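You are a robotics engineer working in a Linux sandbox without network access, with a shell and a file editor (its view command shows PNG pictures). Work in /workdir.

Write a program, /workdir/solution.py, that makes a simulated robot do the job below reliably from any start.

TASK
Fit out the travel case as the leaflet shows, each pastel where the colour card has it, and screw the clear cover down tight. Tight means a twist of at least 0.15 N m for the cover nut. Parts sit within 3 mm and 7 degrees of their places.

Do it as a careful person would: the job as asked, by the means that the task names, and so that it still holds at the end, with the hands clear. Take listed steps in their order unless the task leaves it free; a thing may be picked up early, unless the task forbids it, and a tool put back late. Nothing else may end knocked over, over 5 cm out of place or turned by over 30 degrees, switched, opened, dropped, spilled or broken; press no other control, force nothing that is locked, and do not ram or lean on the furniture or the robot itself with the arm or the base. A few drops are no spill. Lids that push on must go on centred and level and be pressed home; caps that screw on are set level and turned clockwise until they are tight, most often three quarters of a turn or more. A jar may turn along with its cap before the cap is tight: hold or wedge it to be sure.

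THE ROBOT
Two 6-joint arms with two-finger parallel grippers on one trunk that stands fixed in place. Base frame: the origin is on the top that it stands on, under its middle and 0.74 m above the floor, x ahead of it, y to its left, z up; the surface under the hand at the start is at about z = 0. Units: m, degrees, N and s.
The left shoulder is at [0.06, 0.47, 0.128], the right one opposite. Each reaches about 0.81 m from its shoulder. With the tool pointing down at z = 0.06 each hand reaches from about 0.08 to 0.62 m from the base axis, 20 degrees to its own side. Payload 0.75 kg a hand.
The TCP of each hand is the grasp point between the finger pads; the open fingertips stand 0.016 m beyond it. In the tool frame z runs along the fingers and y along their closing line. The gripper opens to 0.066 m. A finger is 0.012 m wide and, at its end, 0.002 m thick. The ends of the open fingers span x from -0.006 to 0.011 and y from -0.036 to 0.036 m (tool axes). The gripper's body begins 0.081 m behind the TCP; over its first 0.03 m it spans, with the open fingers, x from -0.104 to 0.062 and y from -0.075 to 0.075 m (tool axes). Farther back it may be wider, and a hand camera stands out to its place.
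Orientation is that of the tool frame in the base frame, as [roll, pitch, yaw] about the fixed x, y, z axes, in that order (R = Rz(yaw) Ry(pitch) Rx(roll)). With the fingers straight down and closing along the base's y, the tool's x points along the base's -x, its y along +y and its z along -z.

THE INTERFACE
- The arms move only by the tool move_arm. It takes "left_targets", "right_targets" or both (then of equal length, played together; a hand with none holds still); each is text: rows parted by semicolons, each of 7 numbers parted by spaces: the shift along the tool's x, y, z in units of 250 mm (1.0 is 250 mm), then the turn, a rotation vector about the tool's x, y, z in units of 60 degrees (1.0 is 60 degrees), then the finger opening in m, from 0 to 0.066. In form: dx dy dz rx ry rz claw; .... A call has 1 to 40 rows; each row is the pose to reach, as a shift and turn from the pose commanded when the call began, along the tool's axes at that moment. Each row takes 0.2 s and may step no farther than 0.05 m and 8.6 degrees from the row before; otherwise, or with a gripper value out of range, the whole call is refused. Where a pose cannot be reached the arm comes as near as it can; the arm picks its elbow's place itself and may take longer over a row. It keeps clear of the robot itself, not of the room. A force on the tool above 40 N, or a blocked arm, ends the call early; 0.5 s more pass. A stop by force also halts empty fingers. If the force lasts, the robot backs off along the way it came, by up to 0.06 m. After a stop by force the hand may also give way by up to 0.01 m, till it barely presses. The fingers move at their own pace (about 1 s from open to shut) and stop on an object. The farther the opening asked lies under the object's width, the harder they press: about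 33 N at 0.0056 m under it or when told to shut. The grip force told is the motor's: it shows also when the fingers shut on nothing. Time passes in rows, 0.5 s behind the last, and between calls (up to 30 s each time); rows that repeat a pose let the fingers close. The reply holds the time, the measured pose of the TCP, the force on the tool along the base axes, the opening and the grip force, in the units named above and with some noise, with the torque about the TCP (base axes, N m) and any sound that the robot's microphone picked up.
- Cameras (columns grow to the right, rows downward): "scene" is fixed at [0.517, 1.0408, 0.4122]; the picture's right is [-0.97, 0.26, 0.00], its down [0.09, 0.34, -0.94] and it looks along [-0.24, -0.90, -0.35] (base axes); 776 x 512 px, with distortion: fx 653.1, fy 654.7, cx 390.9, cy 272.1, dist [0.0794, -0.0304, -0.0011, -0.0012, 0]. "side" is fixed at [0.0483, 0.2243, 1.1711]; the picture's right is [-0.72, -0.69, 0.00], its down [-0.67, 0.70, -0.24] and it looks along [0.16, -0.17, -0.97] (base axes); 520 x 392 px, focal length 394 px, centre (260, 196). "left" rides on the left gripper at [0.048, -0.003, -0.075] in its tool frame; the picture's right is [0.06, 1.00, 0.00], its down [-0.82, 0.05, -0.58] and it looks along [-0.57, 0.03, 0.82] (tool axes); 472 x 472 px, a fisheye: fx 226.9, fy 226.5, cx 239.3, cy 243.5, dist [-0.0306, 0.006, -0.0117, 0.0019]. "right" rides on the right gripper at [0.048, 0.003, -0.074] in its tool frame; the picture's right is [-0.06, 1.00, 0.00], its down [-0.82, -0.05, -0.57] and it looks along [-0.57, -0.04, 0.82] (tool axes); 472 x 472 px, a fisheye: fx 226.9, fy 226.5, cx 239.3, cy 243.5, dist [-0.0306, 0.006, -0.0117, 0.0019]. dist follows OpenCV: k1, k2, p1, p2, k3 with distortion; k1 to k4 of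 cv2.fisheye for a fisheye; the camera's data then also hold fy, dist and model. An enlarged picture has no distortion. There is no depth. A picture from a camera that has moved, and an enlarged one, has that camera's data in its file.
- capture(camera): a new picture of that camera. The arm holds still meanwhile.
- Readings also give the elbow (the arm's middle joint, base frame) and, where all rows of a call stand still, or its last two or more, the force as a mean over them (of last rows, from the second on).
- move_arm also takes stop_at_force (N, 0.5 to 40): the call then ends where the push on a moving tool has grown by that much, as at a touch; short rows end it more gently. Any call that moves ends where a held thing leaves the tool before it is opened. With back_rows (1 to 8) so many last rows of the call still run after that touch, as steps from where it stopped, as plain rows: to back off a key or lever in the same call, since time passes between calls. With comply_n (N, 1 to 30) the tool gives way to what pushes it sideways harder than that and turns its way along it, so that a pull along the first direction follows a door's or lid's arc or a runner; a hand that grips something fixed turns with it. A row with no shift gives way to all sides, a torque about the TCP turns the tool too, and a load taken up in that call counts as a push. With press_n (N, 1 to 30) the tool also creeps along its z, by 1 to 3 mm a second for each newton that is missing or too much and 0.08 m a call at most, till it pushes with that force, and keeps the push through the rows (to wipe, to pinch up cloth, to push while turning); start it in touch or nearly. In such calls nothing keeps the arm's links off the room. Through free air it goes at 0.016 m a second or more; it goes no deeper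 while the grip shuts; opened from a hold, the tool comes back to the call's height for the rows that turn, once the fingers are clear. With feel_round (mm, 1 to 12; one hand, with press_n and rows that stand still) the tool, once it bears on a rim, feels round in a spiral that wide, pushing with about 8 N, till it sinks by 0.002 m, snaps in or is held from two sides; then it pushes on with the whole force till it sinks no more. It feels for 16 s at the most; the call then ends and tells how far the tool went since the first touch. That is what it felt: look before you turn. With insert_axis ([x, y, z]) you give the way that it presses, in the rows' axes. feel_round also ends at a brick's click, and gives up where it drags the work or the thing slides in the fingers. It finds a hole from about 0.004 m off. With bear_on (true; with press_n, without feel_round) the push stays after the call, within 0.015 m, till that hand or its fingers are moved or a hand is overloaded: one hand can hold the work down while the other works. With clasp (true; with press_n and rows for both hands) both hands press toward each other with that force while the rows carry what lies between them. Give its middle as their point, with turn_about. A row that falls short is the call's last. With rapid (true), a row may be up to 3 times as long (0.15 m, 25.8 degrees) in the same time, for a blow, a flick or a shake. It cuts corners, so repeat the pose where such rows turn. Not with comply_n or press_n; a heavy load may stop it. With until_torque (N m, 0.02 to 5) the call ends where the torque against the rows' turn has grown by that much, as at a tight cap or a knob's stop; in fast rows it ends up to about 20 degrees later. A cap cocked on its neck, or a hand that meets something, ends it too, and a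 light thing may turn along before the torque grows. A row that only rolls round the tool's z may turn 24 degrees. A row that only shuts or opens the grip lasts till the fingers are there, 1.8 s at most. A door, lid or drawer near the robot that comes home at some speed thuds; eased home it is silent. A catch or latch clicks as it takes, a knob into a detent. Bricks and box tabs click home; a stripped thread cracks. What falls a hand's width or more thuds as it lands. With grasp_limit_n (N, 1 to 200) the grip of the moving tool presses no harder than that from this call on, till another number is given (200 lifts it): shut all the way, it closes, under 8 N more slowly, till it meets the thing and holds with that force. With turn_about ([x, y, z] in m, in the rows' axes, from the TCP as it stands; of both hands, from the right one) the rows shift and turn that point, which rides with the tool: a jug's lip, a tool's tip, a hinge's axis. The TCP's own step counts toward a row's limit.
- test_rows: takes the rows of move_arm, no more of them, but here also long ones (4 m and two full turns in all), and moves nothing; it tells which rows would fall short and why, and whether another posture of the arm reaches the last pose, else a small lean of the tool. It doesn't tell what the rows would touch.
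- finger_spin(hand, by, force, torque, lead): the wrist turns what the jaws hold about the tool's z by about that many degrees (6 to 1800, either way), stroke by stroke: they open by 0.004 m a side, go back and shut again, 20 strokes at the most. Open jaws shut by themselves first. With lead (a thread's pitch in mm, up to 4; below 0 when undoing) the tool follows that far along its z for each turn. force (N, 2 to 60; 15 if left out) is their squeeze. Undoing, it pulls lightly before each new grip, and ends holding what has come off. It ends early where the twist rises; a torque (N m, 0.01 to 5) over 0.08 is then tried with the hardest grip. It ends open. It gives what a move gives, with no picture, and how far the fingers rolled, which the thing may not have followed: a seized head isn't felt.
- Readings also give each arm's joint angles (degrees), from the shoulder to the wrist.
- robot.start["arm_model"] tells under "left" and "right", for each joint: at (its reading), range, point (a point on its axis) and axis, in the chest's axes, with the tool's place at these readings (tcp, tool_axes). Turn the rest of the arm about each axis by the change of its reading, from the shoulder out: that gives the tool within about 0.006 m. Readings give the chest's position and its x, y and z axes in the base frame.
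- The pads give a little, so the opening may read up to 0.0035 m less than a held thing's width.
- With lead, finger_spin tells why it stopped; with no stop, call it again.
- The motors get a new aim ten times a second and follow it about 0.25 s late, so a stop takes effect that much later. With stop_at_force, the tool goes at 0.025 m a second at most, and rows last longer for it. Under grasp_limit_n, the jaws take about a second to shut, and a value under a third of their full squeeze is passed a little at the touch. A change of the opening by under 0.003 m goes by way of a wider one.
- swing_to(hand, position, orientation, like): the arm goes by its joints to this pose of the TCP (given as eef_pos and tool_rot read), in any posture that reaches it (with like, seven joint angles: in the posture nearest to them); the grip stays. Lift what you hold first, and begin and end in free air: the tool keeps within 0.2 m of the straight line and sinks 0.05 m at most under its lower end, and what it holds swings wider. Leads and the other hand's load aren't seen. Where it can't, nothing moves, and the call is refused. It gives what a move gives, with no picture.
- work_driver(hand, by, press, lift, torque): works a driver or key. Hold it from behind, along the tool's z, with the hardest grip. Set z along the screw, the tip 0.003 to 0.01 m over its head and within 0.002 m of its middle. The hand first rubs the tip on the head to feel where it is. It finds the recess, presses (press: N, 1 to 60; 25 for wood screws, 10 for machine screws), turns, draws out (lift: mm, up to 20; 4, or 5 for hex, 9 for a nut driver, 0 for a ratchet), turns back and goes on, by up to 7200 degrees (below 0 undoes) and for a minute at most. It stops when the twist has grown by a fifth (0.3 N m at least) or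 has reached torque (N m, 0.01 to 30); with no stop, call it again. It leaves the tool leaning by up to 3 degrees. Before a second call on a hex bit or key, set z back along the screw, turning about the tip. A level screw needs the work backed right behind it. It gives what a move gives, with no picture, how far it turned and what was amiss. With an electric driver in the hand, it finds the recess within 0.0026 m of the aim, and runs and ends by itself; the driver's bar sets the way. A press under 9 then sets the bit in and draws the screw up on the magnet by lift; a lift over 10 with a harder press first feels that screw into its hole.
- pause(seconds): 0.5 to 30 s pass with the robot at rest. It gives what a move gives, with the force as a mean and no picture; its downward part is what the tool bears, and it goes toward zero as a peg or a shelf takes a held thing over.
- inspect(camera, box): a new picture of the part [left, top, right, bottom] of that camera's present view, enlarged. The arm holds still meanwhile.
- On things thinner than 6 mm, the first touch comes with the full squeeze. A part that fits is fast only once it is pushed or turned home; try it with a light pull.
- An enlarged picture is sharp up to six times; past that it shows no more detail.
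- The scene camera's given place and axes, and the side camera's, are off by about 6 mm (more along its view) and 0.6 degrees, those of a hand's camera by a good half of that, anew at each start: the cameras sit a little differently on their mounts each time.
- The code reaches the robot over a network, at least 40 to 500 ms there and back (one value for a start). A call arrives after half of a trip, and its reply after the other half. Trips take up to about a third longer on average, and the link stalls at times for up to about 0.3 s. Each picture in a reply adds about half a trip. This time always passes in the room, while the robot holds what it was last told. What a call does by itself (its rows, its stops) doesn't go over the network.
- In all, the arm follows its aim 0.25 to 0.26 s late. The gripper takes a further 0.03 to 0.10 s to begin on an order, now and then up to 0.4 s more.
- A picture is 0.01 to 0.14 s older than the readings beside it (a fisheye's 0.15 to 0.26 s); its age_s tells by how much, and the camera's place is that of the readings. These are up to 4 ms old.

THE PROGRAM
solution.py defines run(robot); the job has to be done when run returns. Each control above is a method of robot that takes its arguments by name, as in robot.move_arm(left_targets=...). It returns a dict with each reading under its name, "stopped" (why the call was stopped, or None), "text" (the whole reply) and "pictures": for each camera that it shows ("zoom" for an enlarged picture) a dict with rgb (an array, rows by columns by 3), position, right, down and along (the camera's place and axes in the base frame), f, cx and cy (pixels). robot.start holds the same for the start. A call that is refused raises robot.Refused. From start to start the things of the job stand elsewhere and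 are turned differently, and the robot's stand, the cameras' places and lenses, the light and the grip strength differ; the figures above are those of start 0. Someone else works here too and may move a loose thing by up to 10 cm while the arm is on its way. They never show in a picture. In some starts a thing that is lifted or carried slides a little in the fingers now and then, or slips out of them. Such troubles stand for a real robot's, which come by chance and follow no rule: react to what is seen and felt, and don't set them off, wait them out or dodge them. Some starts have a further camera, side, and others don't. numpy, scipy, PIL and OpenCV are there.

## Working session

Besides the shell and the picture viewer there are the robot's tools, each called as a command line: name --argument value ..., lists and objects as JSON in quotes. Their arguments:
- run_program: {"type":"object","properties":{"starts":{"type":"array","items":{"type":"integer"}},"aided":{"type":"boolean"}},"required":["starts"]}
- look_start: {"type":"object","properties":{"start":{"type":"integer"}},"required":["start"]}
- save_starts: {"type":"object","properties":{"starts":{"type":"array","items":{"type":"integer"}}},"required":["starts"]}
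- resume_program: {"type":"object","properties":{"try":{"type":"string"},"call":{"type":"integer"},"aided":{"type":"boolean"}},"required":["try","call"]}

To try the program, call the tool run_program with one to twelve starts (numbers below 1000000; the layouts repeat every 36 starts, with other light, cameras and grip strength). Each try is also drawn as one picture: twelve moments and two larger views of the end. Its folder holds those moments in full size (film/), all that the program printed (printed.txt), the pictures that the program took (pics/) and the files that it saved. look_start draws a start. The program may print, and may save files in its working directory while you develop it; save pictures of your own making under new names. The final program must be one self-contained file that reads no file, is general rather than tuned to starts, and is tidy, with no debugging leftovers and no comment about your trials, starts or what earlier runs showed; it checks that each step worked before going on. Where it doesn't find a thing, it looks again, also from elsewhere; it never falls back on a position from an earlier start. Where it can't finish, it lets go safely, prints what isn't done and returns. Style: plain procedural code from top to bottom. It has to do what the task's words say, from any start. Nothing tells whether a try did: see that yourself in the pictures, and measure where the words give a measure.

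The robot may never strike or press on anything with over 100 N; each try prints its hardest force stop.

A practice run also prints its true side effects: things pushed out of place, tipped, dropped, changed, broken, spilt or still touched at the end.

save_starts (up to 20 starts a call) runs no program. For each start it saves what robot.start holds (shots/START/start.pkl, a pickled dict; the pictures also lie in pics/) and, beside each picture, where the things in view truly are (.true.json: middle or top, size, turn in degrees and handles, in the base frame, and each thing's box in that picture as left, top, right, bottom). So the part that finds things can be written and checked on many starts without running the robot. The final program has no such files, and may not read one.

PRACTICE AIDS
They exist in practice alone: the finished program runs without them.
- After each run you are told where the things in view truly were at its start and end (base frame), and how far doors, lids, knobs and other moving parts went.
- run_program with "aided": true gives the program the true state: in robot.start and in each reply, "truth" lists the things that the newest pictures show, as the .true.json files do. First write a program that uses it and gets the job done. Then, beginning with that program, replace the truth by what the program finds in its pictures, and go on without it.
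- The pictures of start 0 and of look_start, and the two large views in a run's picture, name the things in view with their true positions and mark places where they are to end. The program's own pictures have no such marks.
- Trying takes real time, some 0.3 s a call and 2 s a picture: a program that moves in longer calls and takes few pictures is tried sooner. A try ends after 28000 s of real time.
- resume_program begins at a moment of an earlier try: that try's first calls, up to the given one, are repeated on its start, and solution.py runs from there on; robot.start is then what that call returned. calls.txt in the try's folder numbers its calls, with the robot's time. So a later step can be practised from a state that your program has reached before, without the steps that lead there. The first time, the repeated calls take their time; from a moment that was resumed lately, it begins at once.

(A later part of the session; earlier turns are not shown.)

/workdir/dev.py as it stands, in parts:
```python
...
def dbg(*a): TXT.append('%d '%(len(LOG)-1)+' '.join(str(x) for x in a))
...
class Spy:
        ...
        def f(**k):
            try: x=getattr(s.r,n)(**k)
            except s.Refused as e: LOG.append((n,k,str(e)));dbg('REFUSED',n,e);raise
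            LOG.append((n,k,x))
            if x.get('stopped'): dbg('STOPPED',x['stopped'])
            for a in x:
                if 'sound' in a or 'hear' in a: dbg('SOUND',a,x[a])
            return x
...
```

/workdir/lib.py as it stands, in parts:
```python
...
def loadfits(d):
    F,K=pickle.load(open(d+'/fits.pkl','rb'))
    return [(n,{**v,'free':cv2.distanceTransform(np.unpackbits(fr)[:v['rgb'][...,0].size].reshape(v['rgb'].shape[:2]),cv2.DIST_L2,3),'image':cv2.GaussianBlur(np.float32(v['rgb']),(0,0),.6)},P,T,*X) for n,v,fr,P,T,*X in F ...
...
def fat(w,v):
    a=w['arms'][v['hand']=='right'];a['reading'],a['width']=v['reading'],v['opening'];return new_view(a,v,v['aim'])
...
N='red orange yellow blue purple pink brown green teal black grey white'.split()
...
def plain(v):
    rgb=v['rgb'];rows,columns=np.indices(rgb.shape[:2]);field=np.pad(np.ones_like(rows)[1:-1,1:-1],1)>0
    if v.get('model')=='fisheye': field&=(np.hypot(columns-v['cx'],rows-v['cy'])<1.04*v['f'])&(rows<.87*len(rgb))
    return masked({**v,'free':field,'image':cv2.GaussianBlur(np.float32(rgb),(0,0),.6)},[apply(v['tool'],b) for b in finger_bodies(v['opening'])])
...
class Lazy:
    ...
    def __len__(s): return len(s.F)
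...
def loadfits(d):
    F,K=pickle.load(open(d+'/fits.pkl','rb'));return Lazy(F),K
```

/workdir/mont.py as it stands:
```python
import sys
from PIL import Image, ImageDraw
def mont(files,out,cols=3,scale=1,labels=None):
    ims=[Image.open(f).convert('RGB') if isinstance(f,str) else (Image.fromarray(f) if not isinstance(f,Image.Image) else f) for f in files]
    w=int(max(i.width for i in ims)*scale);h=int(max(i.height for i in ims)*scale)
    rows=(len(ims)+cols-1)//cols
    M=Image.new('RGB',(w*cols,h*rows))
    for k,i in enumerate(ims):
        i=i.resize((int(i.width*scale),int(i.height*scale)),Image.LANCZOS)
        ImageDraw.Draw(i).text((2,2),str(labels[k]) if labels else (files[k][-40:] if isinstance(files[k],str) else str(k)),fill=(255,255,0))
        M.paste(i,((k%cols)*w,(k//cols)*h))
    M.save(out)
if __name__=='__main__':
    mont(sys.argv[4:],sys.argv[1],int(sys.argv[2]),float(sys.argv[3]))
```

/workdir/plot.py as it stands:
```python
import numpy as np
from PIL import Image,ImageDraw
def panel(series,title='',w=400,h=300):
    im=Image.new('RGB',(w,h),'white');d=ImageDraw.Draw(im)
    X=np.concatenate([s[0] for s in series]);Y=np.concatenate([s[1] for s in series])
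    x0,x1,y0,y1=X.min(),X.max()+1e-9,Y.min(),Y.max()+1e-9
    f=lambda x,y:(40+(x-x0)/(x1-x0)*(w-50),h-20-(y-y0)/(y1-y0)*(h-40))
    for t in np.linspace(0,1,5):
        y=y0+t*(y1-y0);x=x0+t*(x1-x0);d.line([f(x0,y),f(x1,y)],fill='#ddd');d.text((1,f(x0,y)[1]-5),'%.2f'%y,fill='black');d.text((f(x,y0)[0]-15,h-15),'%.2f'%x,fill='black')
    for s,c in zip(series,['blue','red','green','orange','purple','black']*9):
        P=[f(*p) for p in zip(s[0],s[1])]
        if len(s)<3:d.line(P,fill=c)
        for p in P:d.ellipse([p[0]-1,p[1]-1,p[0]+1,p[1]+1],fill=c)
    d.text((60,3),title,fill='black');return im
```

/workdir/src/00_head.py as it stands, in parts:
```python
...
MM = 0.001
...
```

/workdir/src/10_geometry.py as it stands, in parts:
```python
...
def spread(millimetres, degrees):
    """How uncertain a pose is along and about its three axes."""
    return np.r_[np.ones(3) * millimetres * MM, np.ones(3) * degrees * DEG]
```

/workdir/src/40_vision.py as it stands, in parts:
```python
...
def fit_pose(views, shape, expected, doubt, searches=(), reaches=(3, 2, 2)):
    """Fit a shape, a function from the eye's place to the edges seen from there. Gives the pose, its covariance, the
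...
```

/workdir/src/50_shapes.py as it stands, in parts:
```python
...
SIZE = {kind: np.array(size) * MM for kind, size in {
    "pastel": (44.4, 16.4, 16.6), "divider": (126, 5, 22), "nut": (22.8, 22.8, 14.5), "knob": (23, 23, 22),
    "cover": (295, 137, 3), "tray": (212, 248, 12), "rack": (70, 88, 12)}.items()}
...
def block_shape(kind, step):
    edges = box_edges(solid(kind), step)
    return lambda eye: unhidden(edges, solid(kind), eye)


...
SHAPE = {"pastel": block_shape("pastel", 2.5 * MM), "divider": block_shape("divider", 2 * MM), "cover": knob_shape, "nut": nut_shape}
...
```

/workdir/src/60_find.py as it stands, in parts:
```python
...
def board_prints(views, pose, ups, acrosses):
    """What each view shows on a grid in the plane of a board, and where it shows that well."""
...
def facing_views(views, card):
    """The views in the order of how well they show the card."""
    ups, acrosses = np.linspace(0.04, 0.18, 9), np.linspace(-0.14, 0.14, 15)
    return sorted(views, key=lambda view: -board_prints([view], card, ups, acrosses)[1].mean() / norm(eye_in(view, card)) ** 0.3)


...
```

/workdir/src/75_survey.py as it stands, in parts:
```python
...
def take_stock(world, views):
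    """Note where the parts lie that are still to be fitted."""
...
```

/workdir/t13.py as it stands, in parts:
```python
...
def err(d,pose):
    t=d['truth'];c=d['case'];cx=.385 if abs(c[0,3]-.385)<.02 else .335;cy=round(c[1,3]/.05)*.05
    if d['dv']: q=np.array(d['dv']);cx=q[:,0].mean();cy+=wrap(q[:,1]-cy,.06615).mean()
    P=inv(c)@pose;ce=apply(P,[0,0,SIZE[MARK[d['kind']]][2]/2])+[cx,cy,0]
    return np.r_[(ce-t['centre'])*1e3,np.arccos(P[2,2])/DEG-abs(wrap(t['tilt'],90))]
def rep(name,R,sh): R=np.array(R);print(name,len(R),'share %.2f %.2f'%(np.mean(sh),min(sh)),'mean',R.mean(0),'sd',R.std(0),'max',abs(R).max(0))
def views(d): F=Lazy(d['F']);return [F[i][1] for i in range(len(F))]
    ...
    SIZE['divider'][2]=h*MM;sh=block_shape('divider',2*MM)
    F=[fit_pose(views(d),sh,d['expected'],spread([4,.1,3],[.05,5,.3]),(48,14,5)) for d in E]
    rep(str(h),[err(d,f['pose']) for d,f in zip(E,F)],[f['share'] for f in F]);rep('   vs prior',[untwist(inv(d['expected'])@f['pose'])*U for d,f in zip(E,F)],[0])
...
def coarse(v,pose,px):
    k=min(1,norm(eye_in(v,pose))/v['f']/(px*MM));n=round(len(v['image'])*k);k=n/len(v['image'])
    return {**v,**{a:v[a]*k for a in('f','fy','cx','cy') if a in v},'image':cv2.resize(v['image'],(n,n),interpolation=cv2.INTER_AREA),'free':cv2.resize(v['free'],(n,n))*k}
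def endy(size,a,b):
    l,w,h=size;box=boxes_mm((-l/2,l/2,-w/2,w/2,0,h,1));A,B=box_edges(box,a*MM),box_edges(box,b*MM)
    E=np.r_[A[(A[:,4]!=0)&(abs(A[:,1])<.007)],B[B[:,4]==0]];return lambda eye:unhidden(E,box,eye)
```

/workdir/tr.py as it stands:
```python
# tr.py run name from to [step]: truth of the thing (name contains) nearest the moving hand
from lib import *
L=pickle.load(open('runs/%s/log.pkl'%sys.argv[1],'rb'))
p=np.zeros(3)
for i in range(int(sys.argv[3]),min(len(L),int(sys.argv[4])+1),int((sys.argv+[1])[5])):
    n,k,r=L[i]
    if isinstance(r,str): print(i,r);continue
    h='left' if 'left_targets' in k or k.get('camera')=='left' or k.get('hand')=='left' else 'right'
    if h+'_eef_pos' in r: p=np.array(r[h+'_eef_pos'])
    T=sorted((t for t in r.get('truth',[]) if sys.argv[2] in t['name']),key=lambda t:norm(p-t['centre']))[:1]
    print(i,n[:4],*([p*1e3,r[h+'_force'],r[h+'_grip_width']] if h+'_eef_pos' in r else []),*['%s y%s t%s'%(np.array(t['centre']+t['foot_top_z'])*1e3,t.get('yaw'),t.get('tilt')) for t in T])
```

```bash
cd /workdir; cat > t18.py <<'E'
from lib import *
R=pickle.load(open('CL.pkl','rb'))
for k,n in enumerate(N):
    E=[r for r in R if r['name'].startswith(n)];D=np.array([norm(r['card']-r['col'],axis=1) for r in E]);own=D[:,k].copy();D[:,k]=9
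    print('%-7s'%n,len(E),'card',np.mean([r['card'][k] for r in E],0),'col',np.mean([r['col'] for r in E],0),'sd',np.std([r['col'] for r in E],0),'own max %.2f'%own.max(),'margin min %.2f'%(D.min(1)-own).min(),N[D[(D.min(1)-own).argmin()].argmin()],E[(D.min(1)-own).argmin()]['run'],'ev min',min(r['ev'] for r in E))
F,K=loadfits('runs/024_start18');w,V=K['stock'][0];V=[fat(w,v) for v in V];take_stock(w,V)
L=pickle.load(open('runs/024_start18/log.pkl','rb'));TT={t['name']:t for l in L[:47] for t in l[2].get('truth',[]) if 'stick' in t['name']}
for t in w['loose']:
    if t['kind']=='pastel':
        n=min(TT,key=lambda n:norm(TT[n]['centre'][:2]-t['pose'][:2,3]));print(n,round(norm(TT[n]['centre'][:2]-t['pose'][:2,3])*1e3),t['pose'][:2,3],t['colour'],round(t['evidence'],2))
print({n[:5]:t['centre'][:2] for n,t in TT.items()})
E
python3 t18.py
```

```text
red     24 card [0.88 0.29 0.32] col [0.92 0.27 0.32] sd [0.03 0.01 0.02] own max 0.14 margin min 0.20 brown 023_start1 ev min 1.16
orange  27 card [1.04 0.63 0.29] col [1.07 0.65 0.34] sd [0.04 0.04 0.04] own max 0.23 margin min 0.04 grey 024_start18 ev min 1.07
yellow  28 card [1.06 0.98 0.33] col [1.09 1.01 0.29] sd [0.05 0.05 0.06] own max 0.24 margin min 0.04 orange 023_start12 ev min 0.92
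blue    27 card [0.32 0.47 0.93] col [0.27 0.46 1.01] sd [0.07 0.16 0.32] own max 1.88 margin min -0.24 white 024_start2 ev min -1.83
purple  20 card [0.55 0.35 0.8 ] col [0.54 0.34 0.79] sd [0.03 0.02 0.05] own max 0.17 margin min 0.14 blue 024_start24 ev min 0.92
pink    23 card [1.05 0.75 0.94] col [1.06 0.73 0.91] sd [0.05 0.05 0.06] own max 0.19 margin min 0.03 grey 023_start4 ev min 0.9
brown   13 card [0.59 0.4  0.3 ] col [0.55 0.35 0.26] sd [0.03 0.02 0.02] own max 0.14 margin min 0.08 black 024_start18 ev min 0.86
green   12 card [0.42 0.74 0.36] col [0.38 0.72 0.32] sd [0.02 0.03 0.02] own max 0.16 margin min 0.19 brown 023_start1 ev min 1.19
teal    15 card [0.29 0.81 0.87] col [0.25 0.78 0.83] sd [0.02 0.04 0.05] own max 0.18 margin min 0.15 blue 024_start15 ev min 1.09
black   10 card [0.28 0.27 0.29] col [0.23 0.22 0.25] sd [0.01 0.01 0.02] own max 0.14 margin min 0.28 brown 023_start1 ev min 1.15
grey    14 card [0.74 0.75 0.76] col [0.82 0.83 0.91] sd [0.43 0.44 0.49] own max 2.95 margin min -0.62 white 024_start15 ev min -3.28
white   12 card [1.13 1.15 1.19] col [1.1  1.11 1.14] sd [0.05 0.04 0.05] own max 0.18 margin min 0.17 pink 024_start24 ev min 0.8
blue half stick 1 [ 0.15 -0.05] [0.27 0.43 0.96] 1.57
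red half stick 1 [ 0.27 -0.26] [0.96 0.28 0.36] 1.56
purple half stick 1 [ 0.3  -0.39] [0.57 0.35 0.79] 1.55
brown half stick 2 [ 0.2 -0.3] [0.56 0.36 0.25] 1.54
green half stick 2 [ 0.2  -0.08] [0.4  0.74 0.33] 1.5
black half stick 2 [ 0.49 -0.21] [0.27 0.25 0.25] 1.44
teal half stick 1 [ 0.12 -0.35] [0.24 0.75 0.78] 1.4
orange half stick 1 [ 0.43 -0.38] [1.01 0.69 0.45] 1.27
yellow half stick 1 [ 0.42 -0.3 ] [1.13 1.16 0.52] 0.98
pink half stick 1 [ 0.52 -0.35] [1.   0.78 0.92] 0.91
grey half stick 2 [ 0.52 -0.09] [0.66 0.67 0.74] 0.88
white half stick 1 [ 0.1  -0.21] [1.13 1.13 1.14] 0.87
{'yello': [0.422, -0.301], 'orang': [0.426, -0.384], 'red h': [0.266, -0.26], 'pink ': [0.523, -0.35], 'purpl': [0.3, -0.388], 'blue ': [0.151, -0.054], 'teal ': [0.12, -0.347], 'green': [0.201, -0.08], 'brown': [0.2, -0.302], 'white': [0.099, -0.211], 'grey ': [0.518, -0.094], 'black': [0.493, -0.208]}
```

```bash
cd /workdir; cat > t18.py <<'E'
from lib import *
R=pickle.load(open('CL.pkl','rb'));C={r['run']:r['card'] for r in R};M=np.median(list(C.values()),0);print(M.tolist().__len__(),np.round(M,2).tolist())
for k,c in C.items():
    if norm(c-M,axis=1).max()>.09: print(k,norm(c-M,axis=1))
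F,K=loadfits('runs/024_start18');w,V=K['stock'][0];V=[fat(w,v) for v in V];print(w['colours'].T)
card=w['boards'][0][0];I,S=board_prints(facing_views(V,card)[:6],card,np.arange(.23,-.01,-.001),np.arange(.17,-.17,-.001))
mont([np.uint8(np.clip(i*(.4+.6*s[...,None]),0,255)) for i,s in zip(I,S)],'v/a.png',3,1,['']*6)
E
python3 t18.py; grep -h "card" runs/024_start18/dbg.txt
```

```text
12 [[0.8799999952316284, 0.30000001192092896, 0.3199999928474426], [1.0399999618530273, 0.6299999952316284, 0.2800000011920929], [1.059999942779541, 0.9800000190734863, 0.36000001430511475], [0.3100000023841858, 0.46000000834465027, 0.9300000071525574], [0.550000011920929, 0.3499999940395355, 0.8100000023841858], [1.059999942779541, 0.7400000095367432, 0.9300000071525574], [0.5799999833106995, 0.4000000059604645, 0.3100000023841858], [0.41999998688697815, 0.7400000095367432, 0.36000001430511475], [0.28999999165534973, 0.8100000023841858, 0.8700000047683716], [0.2800000011920929, 0.27000001072883606, 0.2800000011920929], [0.7400000095367432, 0.7400000095367432, 0.7900000214576721], [1.1200000047683716, 1.1399999856948853, 1.190000057220459]]
023_start1 [0.09 0.03 0.03 0.09 0.03 0.02 0.05 0.08 0.03 0.09 0.04 0.03]
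023_start16 [0.03 0.04 0.07 0.03 0.01 0.03 0.03 0.03 0.04 0.01 0.02 0.11]
023_start2 [0.57 0.54 0.64 0.81 0.71 0.6  0.68 0.58 0.75 0.41 0.48 0.83]
023_start4 [0.01 0.04 0.05 0.05 0.03 0.05 0.04 0.04 0.05 0.1  0.01 0.19]
024_start14 [0.02 0.03 0.05 0.01 0.02 0.02 0.02 0.01 0.   0.01 0.01 0.09]
024_start15 [0.04 0.1  0.06 0.03 0.06 0.06 0.03 0.02 0.03 0.02 0.05 0.03]
024_start18 [0.03 0.03 0.09 0.02 0.14 0.35 0.1  0.12 0.28 0.07 0.18 0.4 ]
024_start2 [0.06 0.08 0.03 0.08 0.04 0.04 0.08 0.04 0.12 0.13 0.01 0.17]
024_start24 [0.04 0.1  0.08 0.05 0.05 0.06 0.04 0.05 0.06 0.09 0.03 0.11]
024_start27 [0.05 0.06 0.08 0.03 0.04 0.06 0.01 0.06 0.19 0.01 0.14 0.19]
[[0.87 1.06 1.05 0.31 0.49 0.86 0.65 0.42 0.25 0.33 0.89 0.98]
 [0.32 0.61 0.94 0.44 0.29 0.56 0.38 0.69 0.65 0.27 0.8  0.93]
 [0.34 0.27 0.28 0.92 0.7  0.71 0.25 0.26 0.64 0.23 0.71 0.88]]
34 card shares [0.61 0.67 0.68 0.68 0.79 0.78 0.79 0.69 0.71 0.69 0.62]
34 fit#8 card 1977 0.79 [ 1.97  1.43 -2.17 -0.21 -0.34 -0.22]
```

View /workdir/v/a.png

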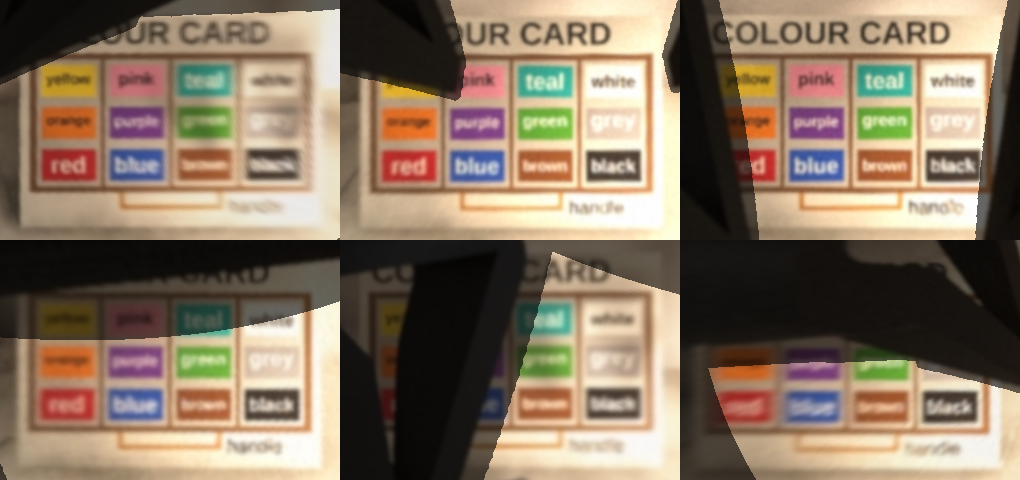

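```bash
cd /workdir; cat > t18.py <<'E'
from lib import *
R=[r for r in pickle.load(open('CL.pkl','rb')) if r['ev']>0];C={r['run']:r['card'] for r in R if r['run']!='023_start2'}
P=np.array([np.median([r['col'] for r in R if r['name'].startswith(n)],0) for n in N]);print(P.T)
def un(a,b,k,o):
    d=np.log(a[:,None]+o)-np.log(b+o);return norm(d-k*d.mean(-1,keepdims=True),axis=-1)*(o+.7)
for k,o in((0,9),(.5,.3),(.65,.3),(.65,.6),(.75,.6),(.65,9)):
    ms=[];ow=[]
    for r in R:
        i=N.index(r['name'].split()[0]);d=un(r['col'][None],P,k,o)[0];ow.append(d[i]);ms.append((np.delete(d,i).min()/d[i],N[i]))
    cm=[]
    for c in C.values():
        D=un(c,P,k,o)**2;S=D+D.T-np.diag(D)[:,None]-np.diag(D)+np.eye(12)*9;cm.append((round(S.min(),3),[N[i] for i in np.unravel_index(S.argmin(),S.shape)],(linear_sum_assignment(D)[1]==range(12)).all()))
    PP=un(P,P,k,o)+np.eye(12)*9
    print(k,o,'own max %.2f'%max(ow),[(round(float(a),1),b) for a,b in sorted(ms)[:4]],min(cm),all(c[2] for c in cm),PP.min(1))
E
python3 t18.py
```

```text
[[0.93 1.07 1.1  0.26 0.55 1.06 0.56 0.38 0.25 0.23 0.7  1.1 ]
 [0.27 0.64 1.01 0.42 0.34 0.73 0.36 0.72 0.78 0.22 0.71 1.12]
 [0.32 0.32 0.28 0.94 0.8  0.91 0.26 0.32 0.83 0.23 0.77 1.14]]
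0 9 own max 0.23 [(1.3, 'pink'), (1.5, 'yellow'), (1.7, 'orange'), (1.8, 'yellow')] (np.float64(-0.033), ['pink', 'grey'], np.False_) False [0.38 0.37 0.37 0.34 0.34 0.38 0.38 0.42 0.38 0.38 0.38 0.44]
0.5 0.3 own max 0.29 [(1.1, 'yellow'), (1.3, 'yellow'), (1.6, 'orange'), (2.0, 'pink')] (np.float64(0.035), ['pink', 'grey'], np.True_) True [0.37 0.31 0.31 0.39 0.39 0.24 0.37 0.49 0.39 0.39 0.24 0.26]
0.65 0.3 own max 0.28 [(1.0, 'yellow'), (1.2, 'orange'), (1.2, 'yellow'), (1.7, 'pink')] (np.float64(0.024), ['white', 'grey'], np.True_) True [0.36 0.3  0.3  0.38 0.37 0.23 0.32 0.45 0.38 0.35 0.2  0.2 ]
0.65 0.6 own max 0.26 [(1.1, 'yellow'), (1.3, 'orange'), (1.4, 'yellow'), (1.8, 'pink')] (np.float64(0.026), ['grey', 'white'], np.True_) True [0.35 0.3  0.3  0.38 0.35 0.23 0.32 0.42 0.38 0.32 0.21 0.21]
0.75 0.6 own max 0.25 [(1.0, 'orange'), (1.1, 'yellow'), (1.3, 'yellow'), (1.6, 'pink')] (np.float64(0.012), ['grey', 'white'], np.True_) True [0.35 0.3  0.3  0.37 0.34 0.22 0.3  0.4  0.37 0.27 0.15 0.15]
0.65 9 own max 0.21 [(1.5, 'yellow'), (1.5, 'orange'), (1.8, 'pink'), (1.9, 'yellow')] (np.float64(0.033), ['white', 'grey'], np.True_) True [0.29 0.29 0.31 0.34 0.31 0.26 0.25 0.36 0.36 0.25 0.24 0.24]/workdir/t18.py:9: RuntimeWarning: divide by zero encountered in scalar divide
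  i=N.index(r['name'].split()[0]);d=un(r['col'][None],P,k,o)[0];ow.append(d[i]);ms.append((np.delete(d,i).min()/d[i],N[i]))
```

```bash
cd /workdir; cat > t19.py <<'E'
# add the wide view to the held pastel entries -> TW.pkl
from t13 import *
E=[d for d in D if d['kind']=='pastel' and not d['seated'] and d['truth']]
for r in sorted(set(d['run'] for d in E)):
    F=loadfits('runs/024_start'+r)[0].F
    for d in E:
        if d['run']==r: assert F[d['i']-1][0]=='case';d['W']={**F[d['i']-1][1],'opening':.016}
pickle.dump(E,open('TW.pkl','wb'));print(len(E),E[0]['F'][0][1]['rgb'].shape)
P=pickle.load(open('PV.pkl','rb'));print(len(P),P[0].keys(),[type(x) for x in P[0].values()])
E
python3 t19.py
cat > t16.py <<'E'
from t13 import *
E=[d for d in pickle.load(open('TW.pkl','rb')) if d['first']]
for d in E: d['V']=views(d);d['s']=np.sign(d['W']['camera'][1,3]-d['expected'][1,3]);d['W']=plain(d['W'])
def go(nm,V,sh,S,doubt=spread([2.5,.3,2.5],[.3,2,.6])):
    F=[fit_pose(V(d),sh,d['expected'],doubt,S) for d in E];R=[err(d,f['pose'])*[1,d['s'],1,1] for d,f in zip(E,F)]
    rep(nm,R,[f['share'] for f in F]);return np.array(R)
rep('prior',[err(d,d['expected'])*[1,d['s'],1,1] for d in E],[0])
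for s in((44.4,16.4,16.6),(45,17,17)):
    sh=endy(s,1,5)
    go('zoom.4',lambda d:[coarse(d['V'][0],d['expected'],.4)],sh,(15,5))
    go('wide',lambda d:[d['W']],sh,(15,5))
    go('wide stiff',lambda d:[d['W']],sh,(15,5),spread([2.5,.3,2.5],[.3,.7,.6]))
go('wide plain',lambda d:[d['W']],SHAPE['pastel'],(15,5))
E
python3 t16.py
```

```text
56 (472, 472, 3)
prior 54 share 0.00 0.00 mean [ 0.64 -0.99  1.36  0.05] sd [0.54 1.16 1.1  0.44] max [1.74 5.33 5.54 1.07]
zoom.4 54 share 0.90 0.81 mean [ 0.61 -0.6   1.97  0.6 ] sd [0.57 0.93 0.56 0.86] max [1.84 4.59 3.47 5.97]
wide 54 share 0.90 0.63 mean [ 0.57 -0.37  1.69  0.79] sd [0.54 1.63 0.74 0.97] max [1.7  5.54 3.18 5.54]
wide stiff 54 share 0.87 0.34 mean [ 0.56 -0.42  1.83  0.27] sd [0.55 1.48 0.58 0.39] max [1.71 5.8  3.49 1.05]
zoom.4 54 share 0.86 0.76 mean [ 0.64 -1.52  0.35  0.62] sd [0.55 1.   0.69 0.47] max [1.87 5.45 3.09 1.78]
wide 54 share 0.86 0.57 mean [ 0.61 -1.1   0.46  0.99] sd [0.54 1.94 1.45 1.09] max [1.76 7.09 8.92 5.54]
wide stiff 54 share 0.83 0.36 mean [ 0.61 -1.12  0.47  0.3 ] sd [0.54 1.78 1.06 0.42] max [1.73 5.75 6.85 1.07]
wide plain 54 share 0.85 0.76 mean [ 0.56 -0.75  1.61  0.51] sd [0.55 0.93 0.57 0.42] max [1.75 4.76 3.4  1.53]Traceback (most recent call last):
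  File "/workdir/t19.py", line 9, in <module>
    P=pickle.load(open('PV.pkl','rb'));print(len(P),P[0].keys(),[type(x) for x in P[0].values()])
                                                    ^^^^^^^^^
AttributeError: 'list' object has no attribute 'keys'
```

```bash
cd /workdir; cat > t16.py <<'E'
from t13 import *
E=[d for d in pickle.load(open('TW.pkl','rb')) if d['first']]
for d in E: d['V']=views(d);d['s']=np.sign(d['W']['camera'][1,3]-d['expected'][1,3]);d['W']=plain(d['W'])
def go(nm,V,sh,S,doubt=spread([2.5,.3,2.5],[.3,2,.6])):
    F=[fit_pose(V(d),sh,d['expected'],doubt,S) for d in E];R=np.array([err(d,f['pose'])*[1,d['s'],1,1] for d,f in zip(E,F)])
    rep(nm,R,[f['share'] for f in F]);return R
P=np.array([err(d,d['expected'])*[1,d['s'],1,1] for d in E])
for s in((44.4,16.4,16.6),(44.4,16.8,17),(45,16.8,17)):
    SIZE['pastel']=np.array(s)*MM;R=go(str(s),lambda d:[d['W']],block_shape('pastel',2*MM),(15,5))
    for d,r,p in zip(E,R,P):
        if abs(r-np.median(R,0))[:3].max()>1.6 or abs(p-np.median(P,0))[:3].max()>3: print('   ',d['run'],d['i'],r,p)
E
python3 t16.py; for r in 023 024; do for k in pastel divider cover nut; do echo -n "$r $k: "; cat runs/${r}_*/dbg.txt | grep "LEFT $k" | awk '{h[int($4+100.5)-100]++} END{for(i=-5;i<40;i++) if(h[i]) printf "%d:%d ",i,h[i]; print ""}'; done; done
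```

```text
(44.4, 16.4, 16.6) 54 share 0.86 0.74 mean [ 0.55 -0.77  1.58  0.54] sd [0.55 0.91 0.6  0.42] max [1.73 4.72 3.51 1.53]
    14 187 [ 0.87 -1.17  3.51  0.53] [ 0.84 -1.86  3.23  0.21]
    15 84 [ 0.91 -2.31  1.65  0.48] [ 0.95 -2.72  1.79 -0.73]
    18 189 [ 1.41 -0.15  2.5   1.16] [ 1.66 -0.8   5.54  0.35]
    2 171 [ 0.68 -3.04  1.56  0.56] [ 0.93 -3.22  0.62 -0.58]
    24 126 [-0.16 -4.72  0.57 -0.04] [-0.08 -5.33  0.27 -0.32]
(44.4, 16.8, 17) 54 share 0.79 0.62 mean [ 0.56 -1.22  0.74  0.9 ] sd [0.54 0.94 0.64 0.52] max [1.68 5.26 2.63 2.19]
    14 187 [ 0.88 -1.61  2.63  1.53] [ 0.84 -1.86  3.23  0.21]
    18 189 [ 1.41 -0.93  1.48  0.67] [ 1.66 -0.8   5.54  0.35]
    2 171 [ 0.75 -3.98  0.3  -0.23] [ 0.93 -3.22  0.62 -0.58]
    24 126 [-0.16 -5.26 -0.65  0.26] [-0.08 -5.33  0.27 -0.32]
(45, 16.8, 17) 54 share 0.83 0.69 mean [ 0.58 -1.63  0.19  0.65] sd [0.55 0.92 0.62 0.44] max [1.7  5.65 2.13 1.81]
    14 187 [ 0.94 -2.1   2.13  0.8 ] [ 0.84 -1.86  3.23  0.21]
    18 189 [ 1.46 -1.33  1.17  1.  ] [ 1.66 -0.8   5.54  0.35]
    2 171 [ 0.74 -3.92  0.27  0.5 ] [ 0.93 -3.22  0.62 -0.58]
    24 126 [-0.16 -5.65 -0.98  0.08] [-0.08 -5.33  0.27 -0.32]
023 pastel: -1:1 0:41 1:40 2:18 3:3 5:4 6:2 8:2 9:1 
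023 divider: 0:18 1:7 2:4 3:2 4:3 5:2 6:2 7:2 8:2 9:2 10:3 12:3 13:1 14:2 17:1 18:2 19:1 21:2 22:1 
023 cover: 0:2 1:4 2:2 
023 nut: 5:2 6:5 7:6 8:1 14:12 15:48 
024 pastel: -1:3 0:37 1:12 3:2 5:1 8:1 15:1 
024 divider: -1:7 0:10 1:3 2:6 3:5 4:6 5:5 6:4 7:4 8:2 9:5 11:3 12:4 13:4 14:4 15:5 16:3 17:8 18:10 19:10 20:40 21:82 22:23 23:2 24:1 
024 cover: 0:1 1:1 
024 nut: 6:3 7:1 
```

```bash
cd /workdir; grep -A22 "fit#126 " runs/024_start24/dbg.txt | grep "LEFT\|line up" | tr -s ' '; cat > lw.py <<'E'
# lw.py run kind lo hi: height/push profile of the lowerings that ended with lo<=left<=hi
import sys,glob,re
for f in sorted(glob.glob('runs/%s_start*/dbg.txt'%sys.argv[1])):
    P=[]
    for l in open(f):
        p=l.replace('[',' ').replace(']',' ').split()
        if 'line up' in l: P=[];lu=p[6:8]
        if len(p)>2 and p[1]=='lower': P.append(p)
        if 'LEFT '+sys.argv[2] in l and float(sys.argv[3])<=float(p[3])<=float(sys.argv[4]):
            Q=[q for q in P if float(q[7])<2.5];print(f[14:-8],p[0],lu,'xy',Q[min(1,len(Q)-1)][2:4] if Q else '',' '.join('%.0f:%.1f'%(-float(q[4]),float(q[6])) for q in Q))
E
python3 lw.py 023 divider 2.5 30 | head -24
```

```text
644 line up [-3.17 -0.22 27.05 0.45 -1.37 0.08]
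660 LEFT pastel 2.6
14 76 ['-0.46', '-3.58'] xy ['0.24', '-0.15'] 25:-0.3 25:-0.6 23:-0.5 23:0.5 23:0.2 22:3.0 21:3.6 20:4.1 20:-0.4 17:4.7 17:1.2 14:5.3
14 101 ['-2.68', '0.04'] xy ['-1.94', '-0.94'] 25:6.8 25:5.0 24:3.0 22:3.4 21:3.5 20:3.4 16:4.0 13:4.6 10:4.5 5:5.0 5:8.7 4:5.2 4:14.4
14 123 ['0.45', '0.04'] xy ['1.15', '-1.52'] 24:4.2 23:4.2 19:0.4 16:3.4 13:5.7 9:11.7 9:4.7 7:11.9
16 78 ['0.25', '1.37'] xy ['0.96', '-0.96'] 24:2.0 23:-0.1 22:0.2 21:0.2 21:3.9 18:4.5 12:5.0 12:1.5 9:2.7 7:5.9 7:2.9 6:9.0
16 136 ['0.35', '-0.86'] xy ['0.49', '-0.59'] 25:1.9 24:1.0 23:-0.4 23:-0.2 23:-0.2 22:-0.1 22:3.3 22:3.3 20:4.3 19:4.9 18:1.7 15:4.0 10:5.2 10:4.5
16 158 ['0.15', '-0.74'] xy ['0.35', '-0.33'] 25:1.9 23:2.0 22:-0.6 21:0.1 21:1.2 17:4.7 17:2.1 15:4.5 15:2.6 12:4.3 9:8.3
16 179 ['0.21', '1.99'] xy ['-0.02', '0.22'] 24:2.0 23:2.2 22:4.2 21:5.0 18:5.2 16:7.5 15:4.0 12:9.9 12:3.7 12:13.3
16 196 ['0.27', '0.68'] xy ['0.21', '0.29'] 25:2.1 24:2.3 23:2.1 21:2.5 20:2.6 18:5.3 17:1.7 14:6.3 14:2.1 13:10.6
2 113 ['0.05', '1.'] xy ['0.01', '-0.4'] 24:3.4 23:4.1 21:3.9 20:3.3 18:3.8 16:4.5 15:1.4 14:6.3 13:2.7 12:4.6
2 137 ['0.25', '-0.74'] xy ['-0.23', '-0.17'] 23:1.1 23:1.8 21:2.4 16:2.2 12:2.3 9:3.0 7:5.5 6:1.3 4:6.5 4:3.3 4:6.1
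2 162 ['1.22', '-0.97'] xy ['-0.62', '-0.26'] 24:1.1 23:2.4 23:1.7 23:1.6 23:2.2 22:2.2 22:2.4 20:2.5 17:2.5 12:2.4 8:2.4 6:4.1 5:4.6 5:2.4 5:4.2 4:10.9 4:6.1
2 181 ['0.38', '-2.11'] xy ['0.57', '0.15'] 25:1.8 24:-0.3 24:-0.2 23:-0.5 23:-0.1 21:0.7 19:4.8 18:-0.1 15:1.3 12:4.5 11:0.4 10:6.8
2 204 ['0.8', '-0.9'] xy ['0.76', '0.46'] 25:2.1 23:-0.1 23:-0.0 23:0.9 21:0.6 21:0.7 17:1.6 12:1.7 9:2.7 6:4.4 4:4.4 3:5.3 3:2.5 3:5.0 3:4.8
32 78 ['-0.29', '-0.84'] xy ['-0.67', '-0.'] 25:6.3 24:4.8 24:6.1 23:6.6 21:6.4 20:6.5 19:15.8
32 99 ['0.11', '0.77'] xy ['-1.02', '-0.13'] 25:5.1 25:4.9 25:5.3 24:5.9 24:5.7 22:5.8 21:5.9 19:5.8 18:12.3
32 120 ['-0.1', '0.14'] xy ['0.52', '-0.12'] 24:6.2 22:4.3 20:2.9 17:3.3 12:3.2 9:4.6 8:11.7 8:6.9 8:19.5
32 162 ['-0.97', '-3.49'] xy ['0.81', '-0.93'] 24:2.3 23:-0.8 22:0.2 21:0.6 18:2.8 14:2.3 10:2.1 6:1.9 3:2.1 3:7.4 3:6.1 3:4.1 3:10.2
32 228 ['-0.35', '-2.03'] xy ['-0.15', '-0.02'] 24:2.2 23:3.5 23:2.9 23:4.5 23:3.4 23:4.2 22:5.1 22:2.1 22:5.2
32 251 ['-0.51', '-0.68'] xy ['-0.85', '-0.31'] 25:2.2 24:2.2 23:2.3 23:2.0 23:2.6 22:2.9 22:2.8 20:2.7 16:2.6 12:3.2 8:3.1 6:6.5 6:6.1 6:2.6 6:14.3
32 276 ['-0.07', '0.5'] xy ['-1.21', '-0.38'] 25:2.7 25:2.5 24:2.4 24:2.5 24:1.9 23:2.3 23:3.1 23:1.8 23:2.5 23:1.9 22:2.5 21:3.7 19:4.8 16:5.5 15:1.8 12:5.5 11:0.1 9:6.1
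32 297 ['0.26', '-0.2'] xy ['0.03', '0.58'] 25:5.6 24:8.0 24:8.0 23:5.4 22:5.9 21:8.4 21:5.8 20:16.2
32 380 ['0.07', '-1.14'] xy ['0.16', '-0.06'] 25:2.0 24:2.2 23:2.0 22:1.8 21:2.0 20:2.2 17:2.5 12:2.3 11:5.5 10:3.2 6:5.9 6:3.2 5:12.4
32 399 ['-0.1', '-0.73'] xy ['-0.39', '-0.13'] 25:2.2 24:1.7 23:2.4 22:2.5 20:1.9 17:1.7 13:2.2 9:2.3 6:6.5 6:3.8 5:12.5 5:6.0
32 417 ['0.06', '-1.34'] xy ['-0.82', '0.14'] 25:5.4 24:5.8 24:5.3 23:5.8 22:5.5 21:5.8 18:8.6 18:6.3 18:17.3
```

```bash
cd /workdir; for a in "2 127 138" "2 153 163" "32 152 163" "16 68 79"; do set -- $a; echo "== $1"; python3 tr.py 023_start$1 divider $2 $3 | tr -s ' ' | cut -c1-150 | sed 's/move//'; done
```

```text
== 2
127  [384.9 3.2 56.1] [2.6, 3.8, 1.4] 0.0037 [385. 0. 38. 23. 53.] y-90.0 t4
128  [385.1 3.6 55.6] [2.4, 3.0, 1.8] 0.0037 [385. 0. 37. 22. 52.] y-90.0 t4
129  [385.1 3.6 53.8] [1.0, 1.3, 2.3] 0.0037 [385. 0. 36. 21. 51.] y-90.0 t4
130  [384.5 3.5 49.4] [1.2, 2.3, 2.5] 0.0037 [384. 0. 31. 16. 47.] y-90.0 t4
131  [384.6 3.5 45.1] [0.2, 1.2, 2.2] 0.0037 [385. 0. 27. 11. 42.] y-90.0 t4
132  [385. 3.8 42.1] [-0.9, 1.4, 2.7] 0.0037 [385. 0. 24. 8. 40.] y-90.0 t4
133  [384.9 3.6 39.6] [-0.4, -1.9, 4.2] 0.0037 [385. 0. 21. 7. 36.] y-90.0 t4
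134  [385.1 3.7 38.6] [-2.4, -7.7, 0.9] 0.0037 [385. 0. 20. 7. 34.] y-90.0 t3
135  [385.4 3.9 36.6] [2.5, 5.2, 6.6] 0.0037 [385. 0. 19. 7. 30.] y-90.0 t2
136  [385.4 3.8 36.7] [0.2, -1.9, 2.6] 0.0037 [385. 0. 19. 7. 30.] y-90.0 t2
137  [385.2 3.7 36.7] [4.1, 7.1, 7.0] 0.0037 [385. 0. 19. 7. 30.] y-90.0 t2
138  [382.7 2.4 79.7] [0.0, 0.1, -3.2] 0.0037 [383. -1. 61. 47. 76.] y-90.0 t3
== 2
153  [384.2 2.1 52.3] [0.3, 0.8, 1.2] 0.0037 [384. -1. 34. 20. 49.] y-90.0 t4
154  [383.6 2. 49.6] [0.7, 1.1, 2.2] 0.0037 [384. -1. 31. 17. 46.] y-90.0 t4
155  [383.8 2.1 44.8] [0.2, 2.1, 1.3] 0.0037 [384. -1. 27. 12. 41.] y-90.0 t3
156  [383.7 2.2 40.8] [0.8, 3.1, 2.5] 0.0037 [384. -1. 23. 8. 37.] y-90.0 t4
157  [383.9 2.3 38.7] [1.1, 2.1, 4.0] 0.0037 [384. -1. 21. 7. 34.] y-90.0 t3
158  [384.2 2.4 37.4] [0.8, 1.4, 4.6] 0.0037 [384. -1. 19. 7. 32.] y-90.0 t3
159  [384.3 2.3 37. ] [-2.6, -2.9, 3.1] 0.0037 [384. -1. 19. 7. 31.] y-90.0 t2
160  [384.4 2.2 36.9] [0.3, 3.2, 4.6] 0.0037 [384. -1. 19. 7. 31.] y-90.0 t2
161  [384.3 2.3 36.7] [0.0, 4.0, 10.3] 0.0037 [384. -1. 19. 7. 30.] y-90.0 t2
162  [384.3 2.3 36.8] [-1.7, -1.8, 5.4] 0.0037 [384. -1. 19. 7. 30.] y-90.0 t2
163  [382.1 -1. 79. ] [-0.7, -1.5, -2.8] 0.0037 [382. -4. 61. 44. 77.] y-90.0 t5
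== 32
152  [342.1 220. 55.4] [-4.1, 5.0, 0.0] 0.0038 [335. 217. 38. 26. 50.] y90.0 t1
153  [342.2 219.7 53.9] [-3.5, 5.2, -0.2] 0.0038 [335. 217. 36. 24. 49.] y90.0 t1
154  [343.5 218.4 50.7] [-0.8, -0.9, 2.3] 0.0038 [336. 216. 33. 22. 45.] y90.0 t0
155  [343.2 218.5 46.9] [0.6, -0.9, 2.6] 0.0038 [336. 216. 30. 18. 41.] y90.0 t0
156  [342.4 218.8 43.3] [1.4, -0.2, 2.6] 0.0038 [335. 216. 26. 14. 37.] y89.0 t0
157  [342.4 218.8 39. ] [1.1, 0.0, 2.1] 0.0038 [335. 216. 22. 10. 33.] y89.0 t0
158  [342.1 219.1 36.1] [2.1, -0.1, 2.3] 0.0038 [335. 216. 19. 7. 31.] y90.0 t0
159  [342.1 218.8 35.6] [1.9, -0.3, 9.5] 0.0038 [335. 216. 18. 7. 29.] y89.0 t0
160  [342. 218.8 35.5] [1.8, -0.6, 5.3] 0.0038 [335. 216. 18. 7. 29.] y89.0 t0
161  [342. 218.8 35.6] [3.1, -3.4, 4.5] 0.0038 [335. 216. 18. 7. 29.] y89.0 t0
162  [341.9 218.8 35.5] [2.5, -2.7, 11.1] 0.0038 [335. 216. 18. 7. 29.] y90.0 t0
163  [340.2 220.9 32.4] [0.6, -0.8, 1.3] 0.0159 [335. 216. 18. 7. 30.] y90.0 t0
== 16
68  [387.2 175.6 59.2] [-5.4, 2.9, -0.9] 0.004 [384. 167. 42. 30. 53.] y90.0 t1
69  [387.7 175.2 58.6] [-4.5, 5.2, -0.6] 0.004 [385. 166. 41. 30. 53.] y90.0 t1
70  [388.5 174.5 57.6] [-2.7, 3.2, 0.1] 0.004 [385. 165. 40. 29. 52.] y91.0 t1
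71  [388.6 174.4 57.1] [5.3, -1.9, 4.5] 0.004 [385. 165. 40. 28. 51.] y90.0 t1
72  [388.9 174.8 54. ] [3.6, -0.7, 3.7] 0.004 [386. 165. 37. 23. 51.] y90.0 t3
73  [388.7 175.2 48.7] [0.6, -0.3, 2.0] 0.004 [385. 166. 32. 15. 49.] y90.0 t5
74  [388.6 175.3 48.3] [2.3, -0.8, 0.7] 0.004 [385. 166. 31. 14. 48.] y90.0 t5
75  [388.9 175.2 45.4] [1.7, 0.0, 2.9] 0.004 [385. 166. 29. 12. 46.] y90.0 t5
76  [388.6 175.4 43.3] [1.6, 0.3, 4.7] 0.004 [385. 166. 26. 10. 43.] y90.0 t5
77  [388.6 175.4 43.1] [1.7, 0.2, 2.6] 0.004 [385. 166. 26. 9. 43.] y90.0 t5
78  [388.5 175.5 41.9] [0.0, 2.3, 8.6] 0.004 [385. 166. 25. 8. 42.] y90.0 t5
79  [385.3 173.5 84.6] [0.4, 0.3, -2.7] 0.004 [382. 165. 68. 52. 83.] y90.0 t4
```

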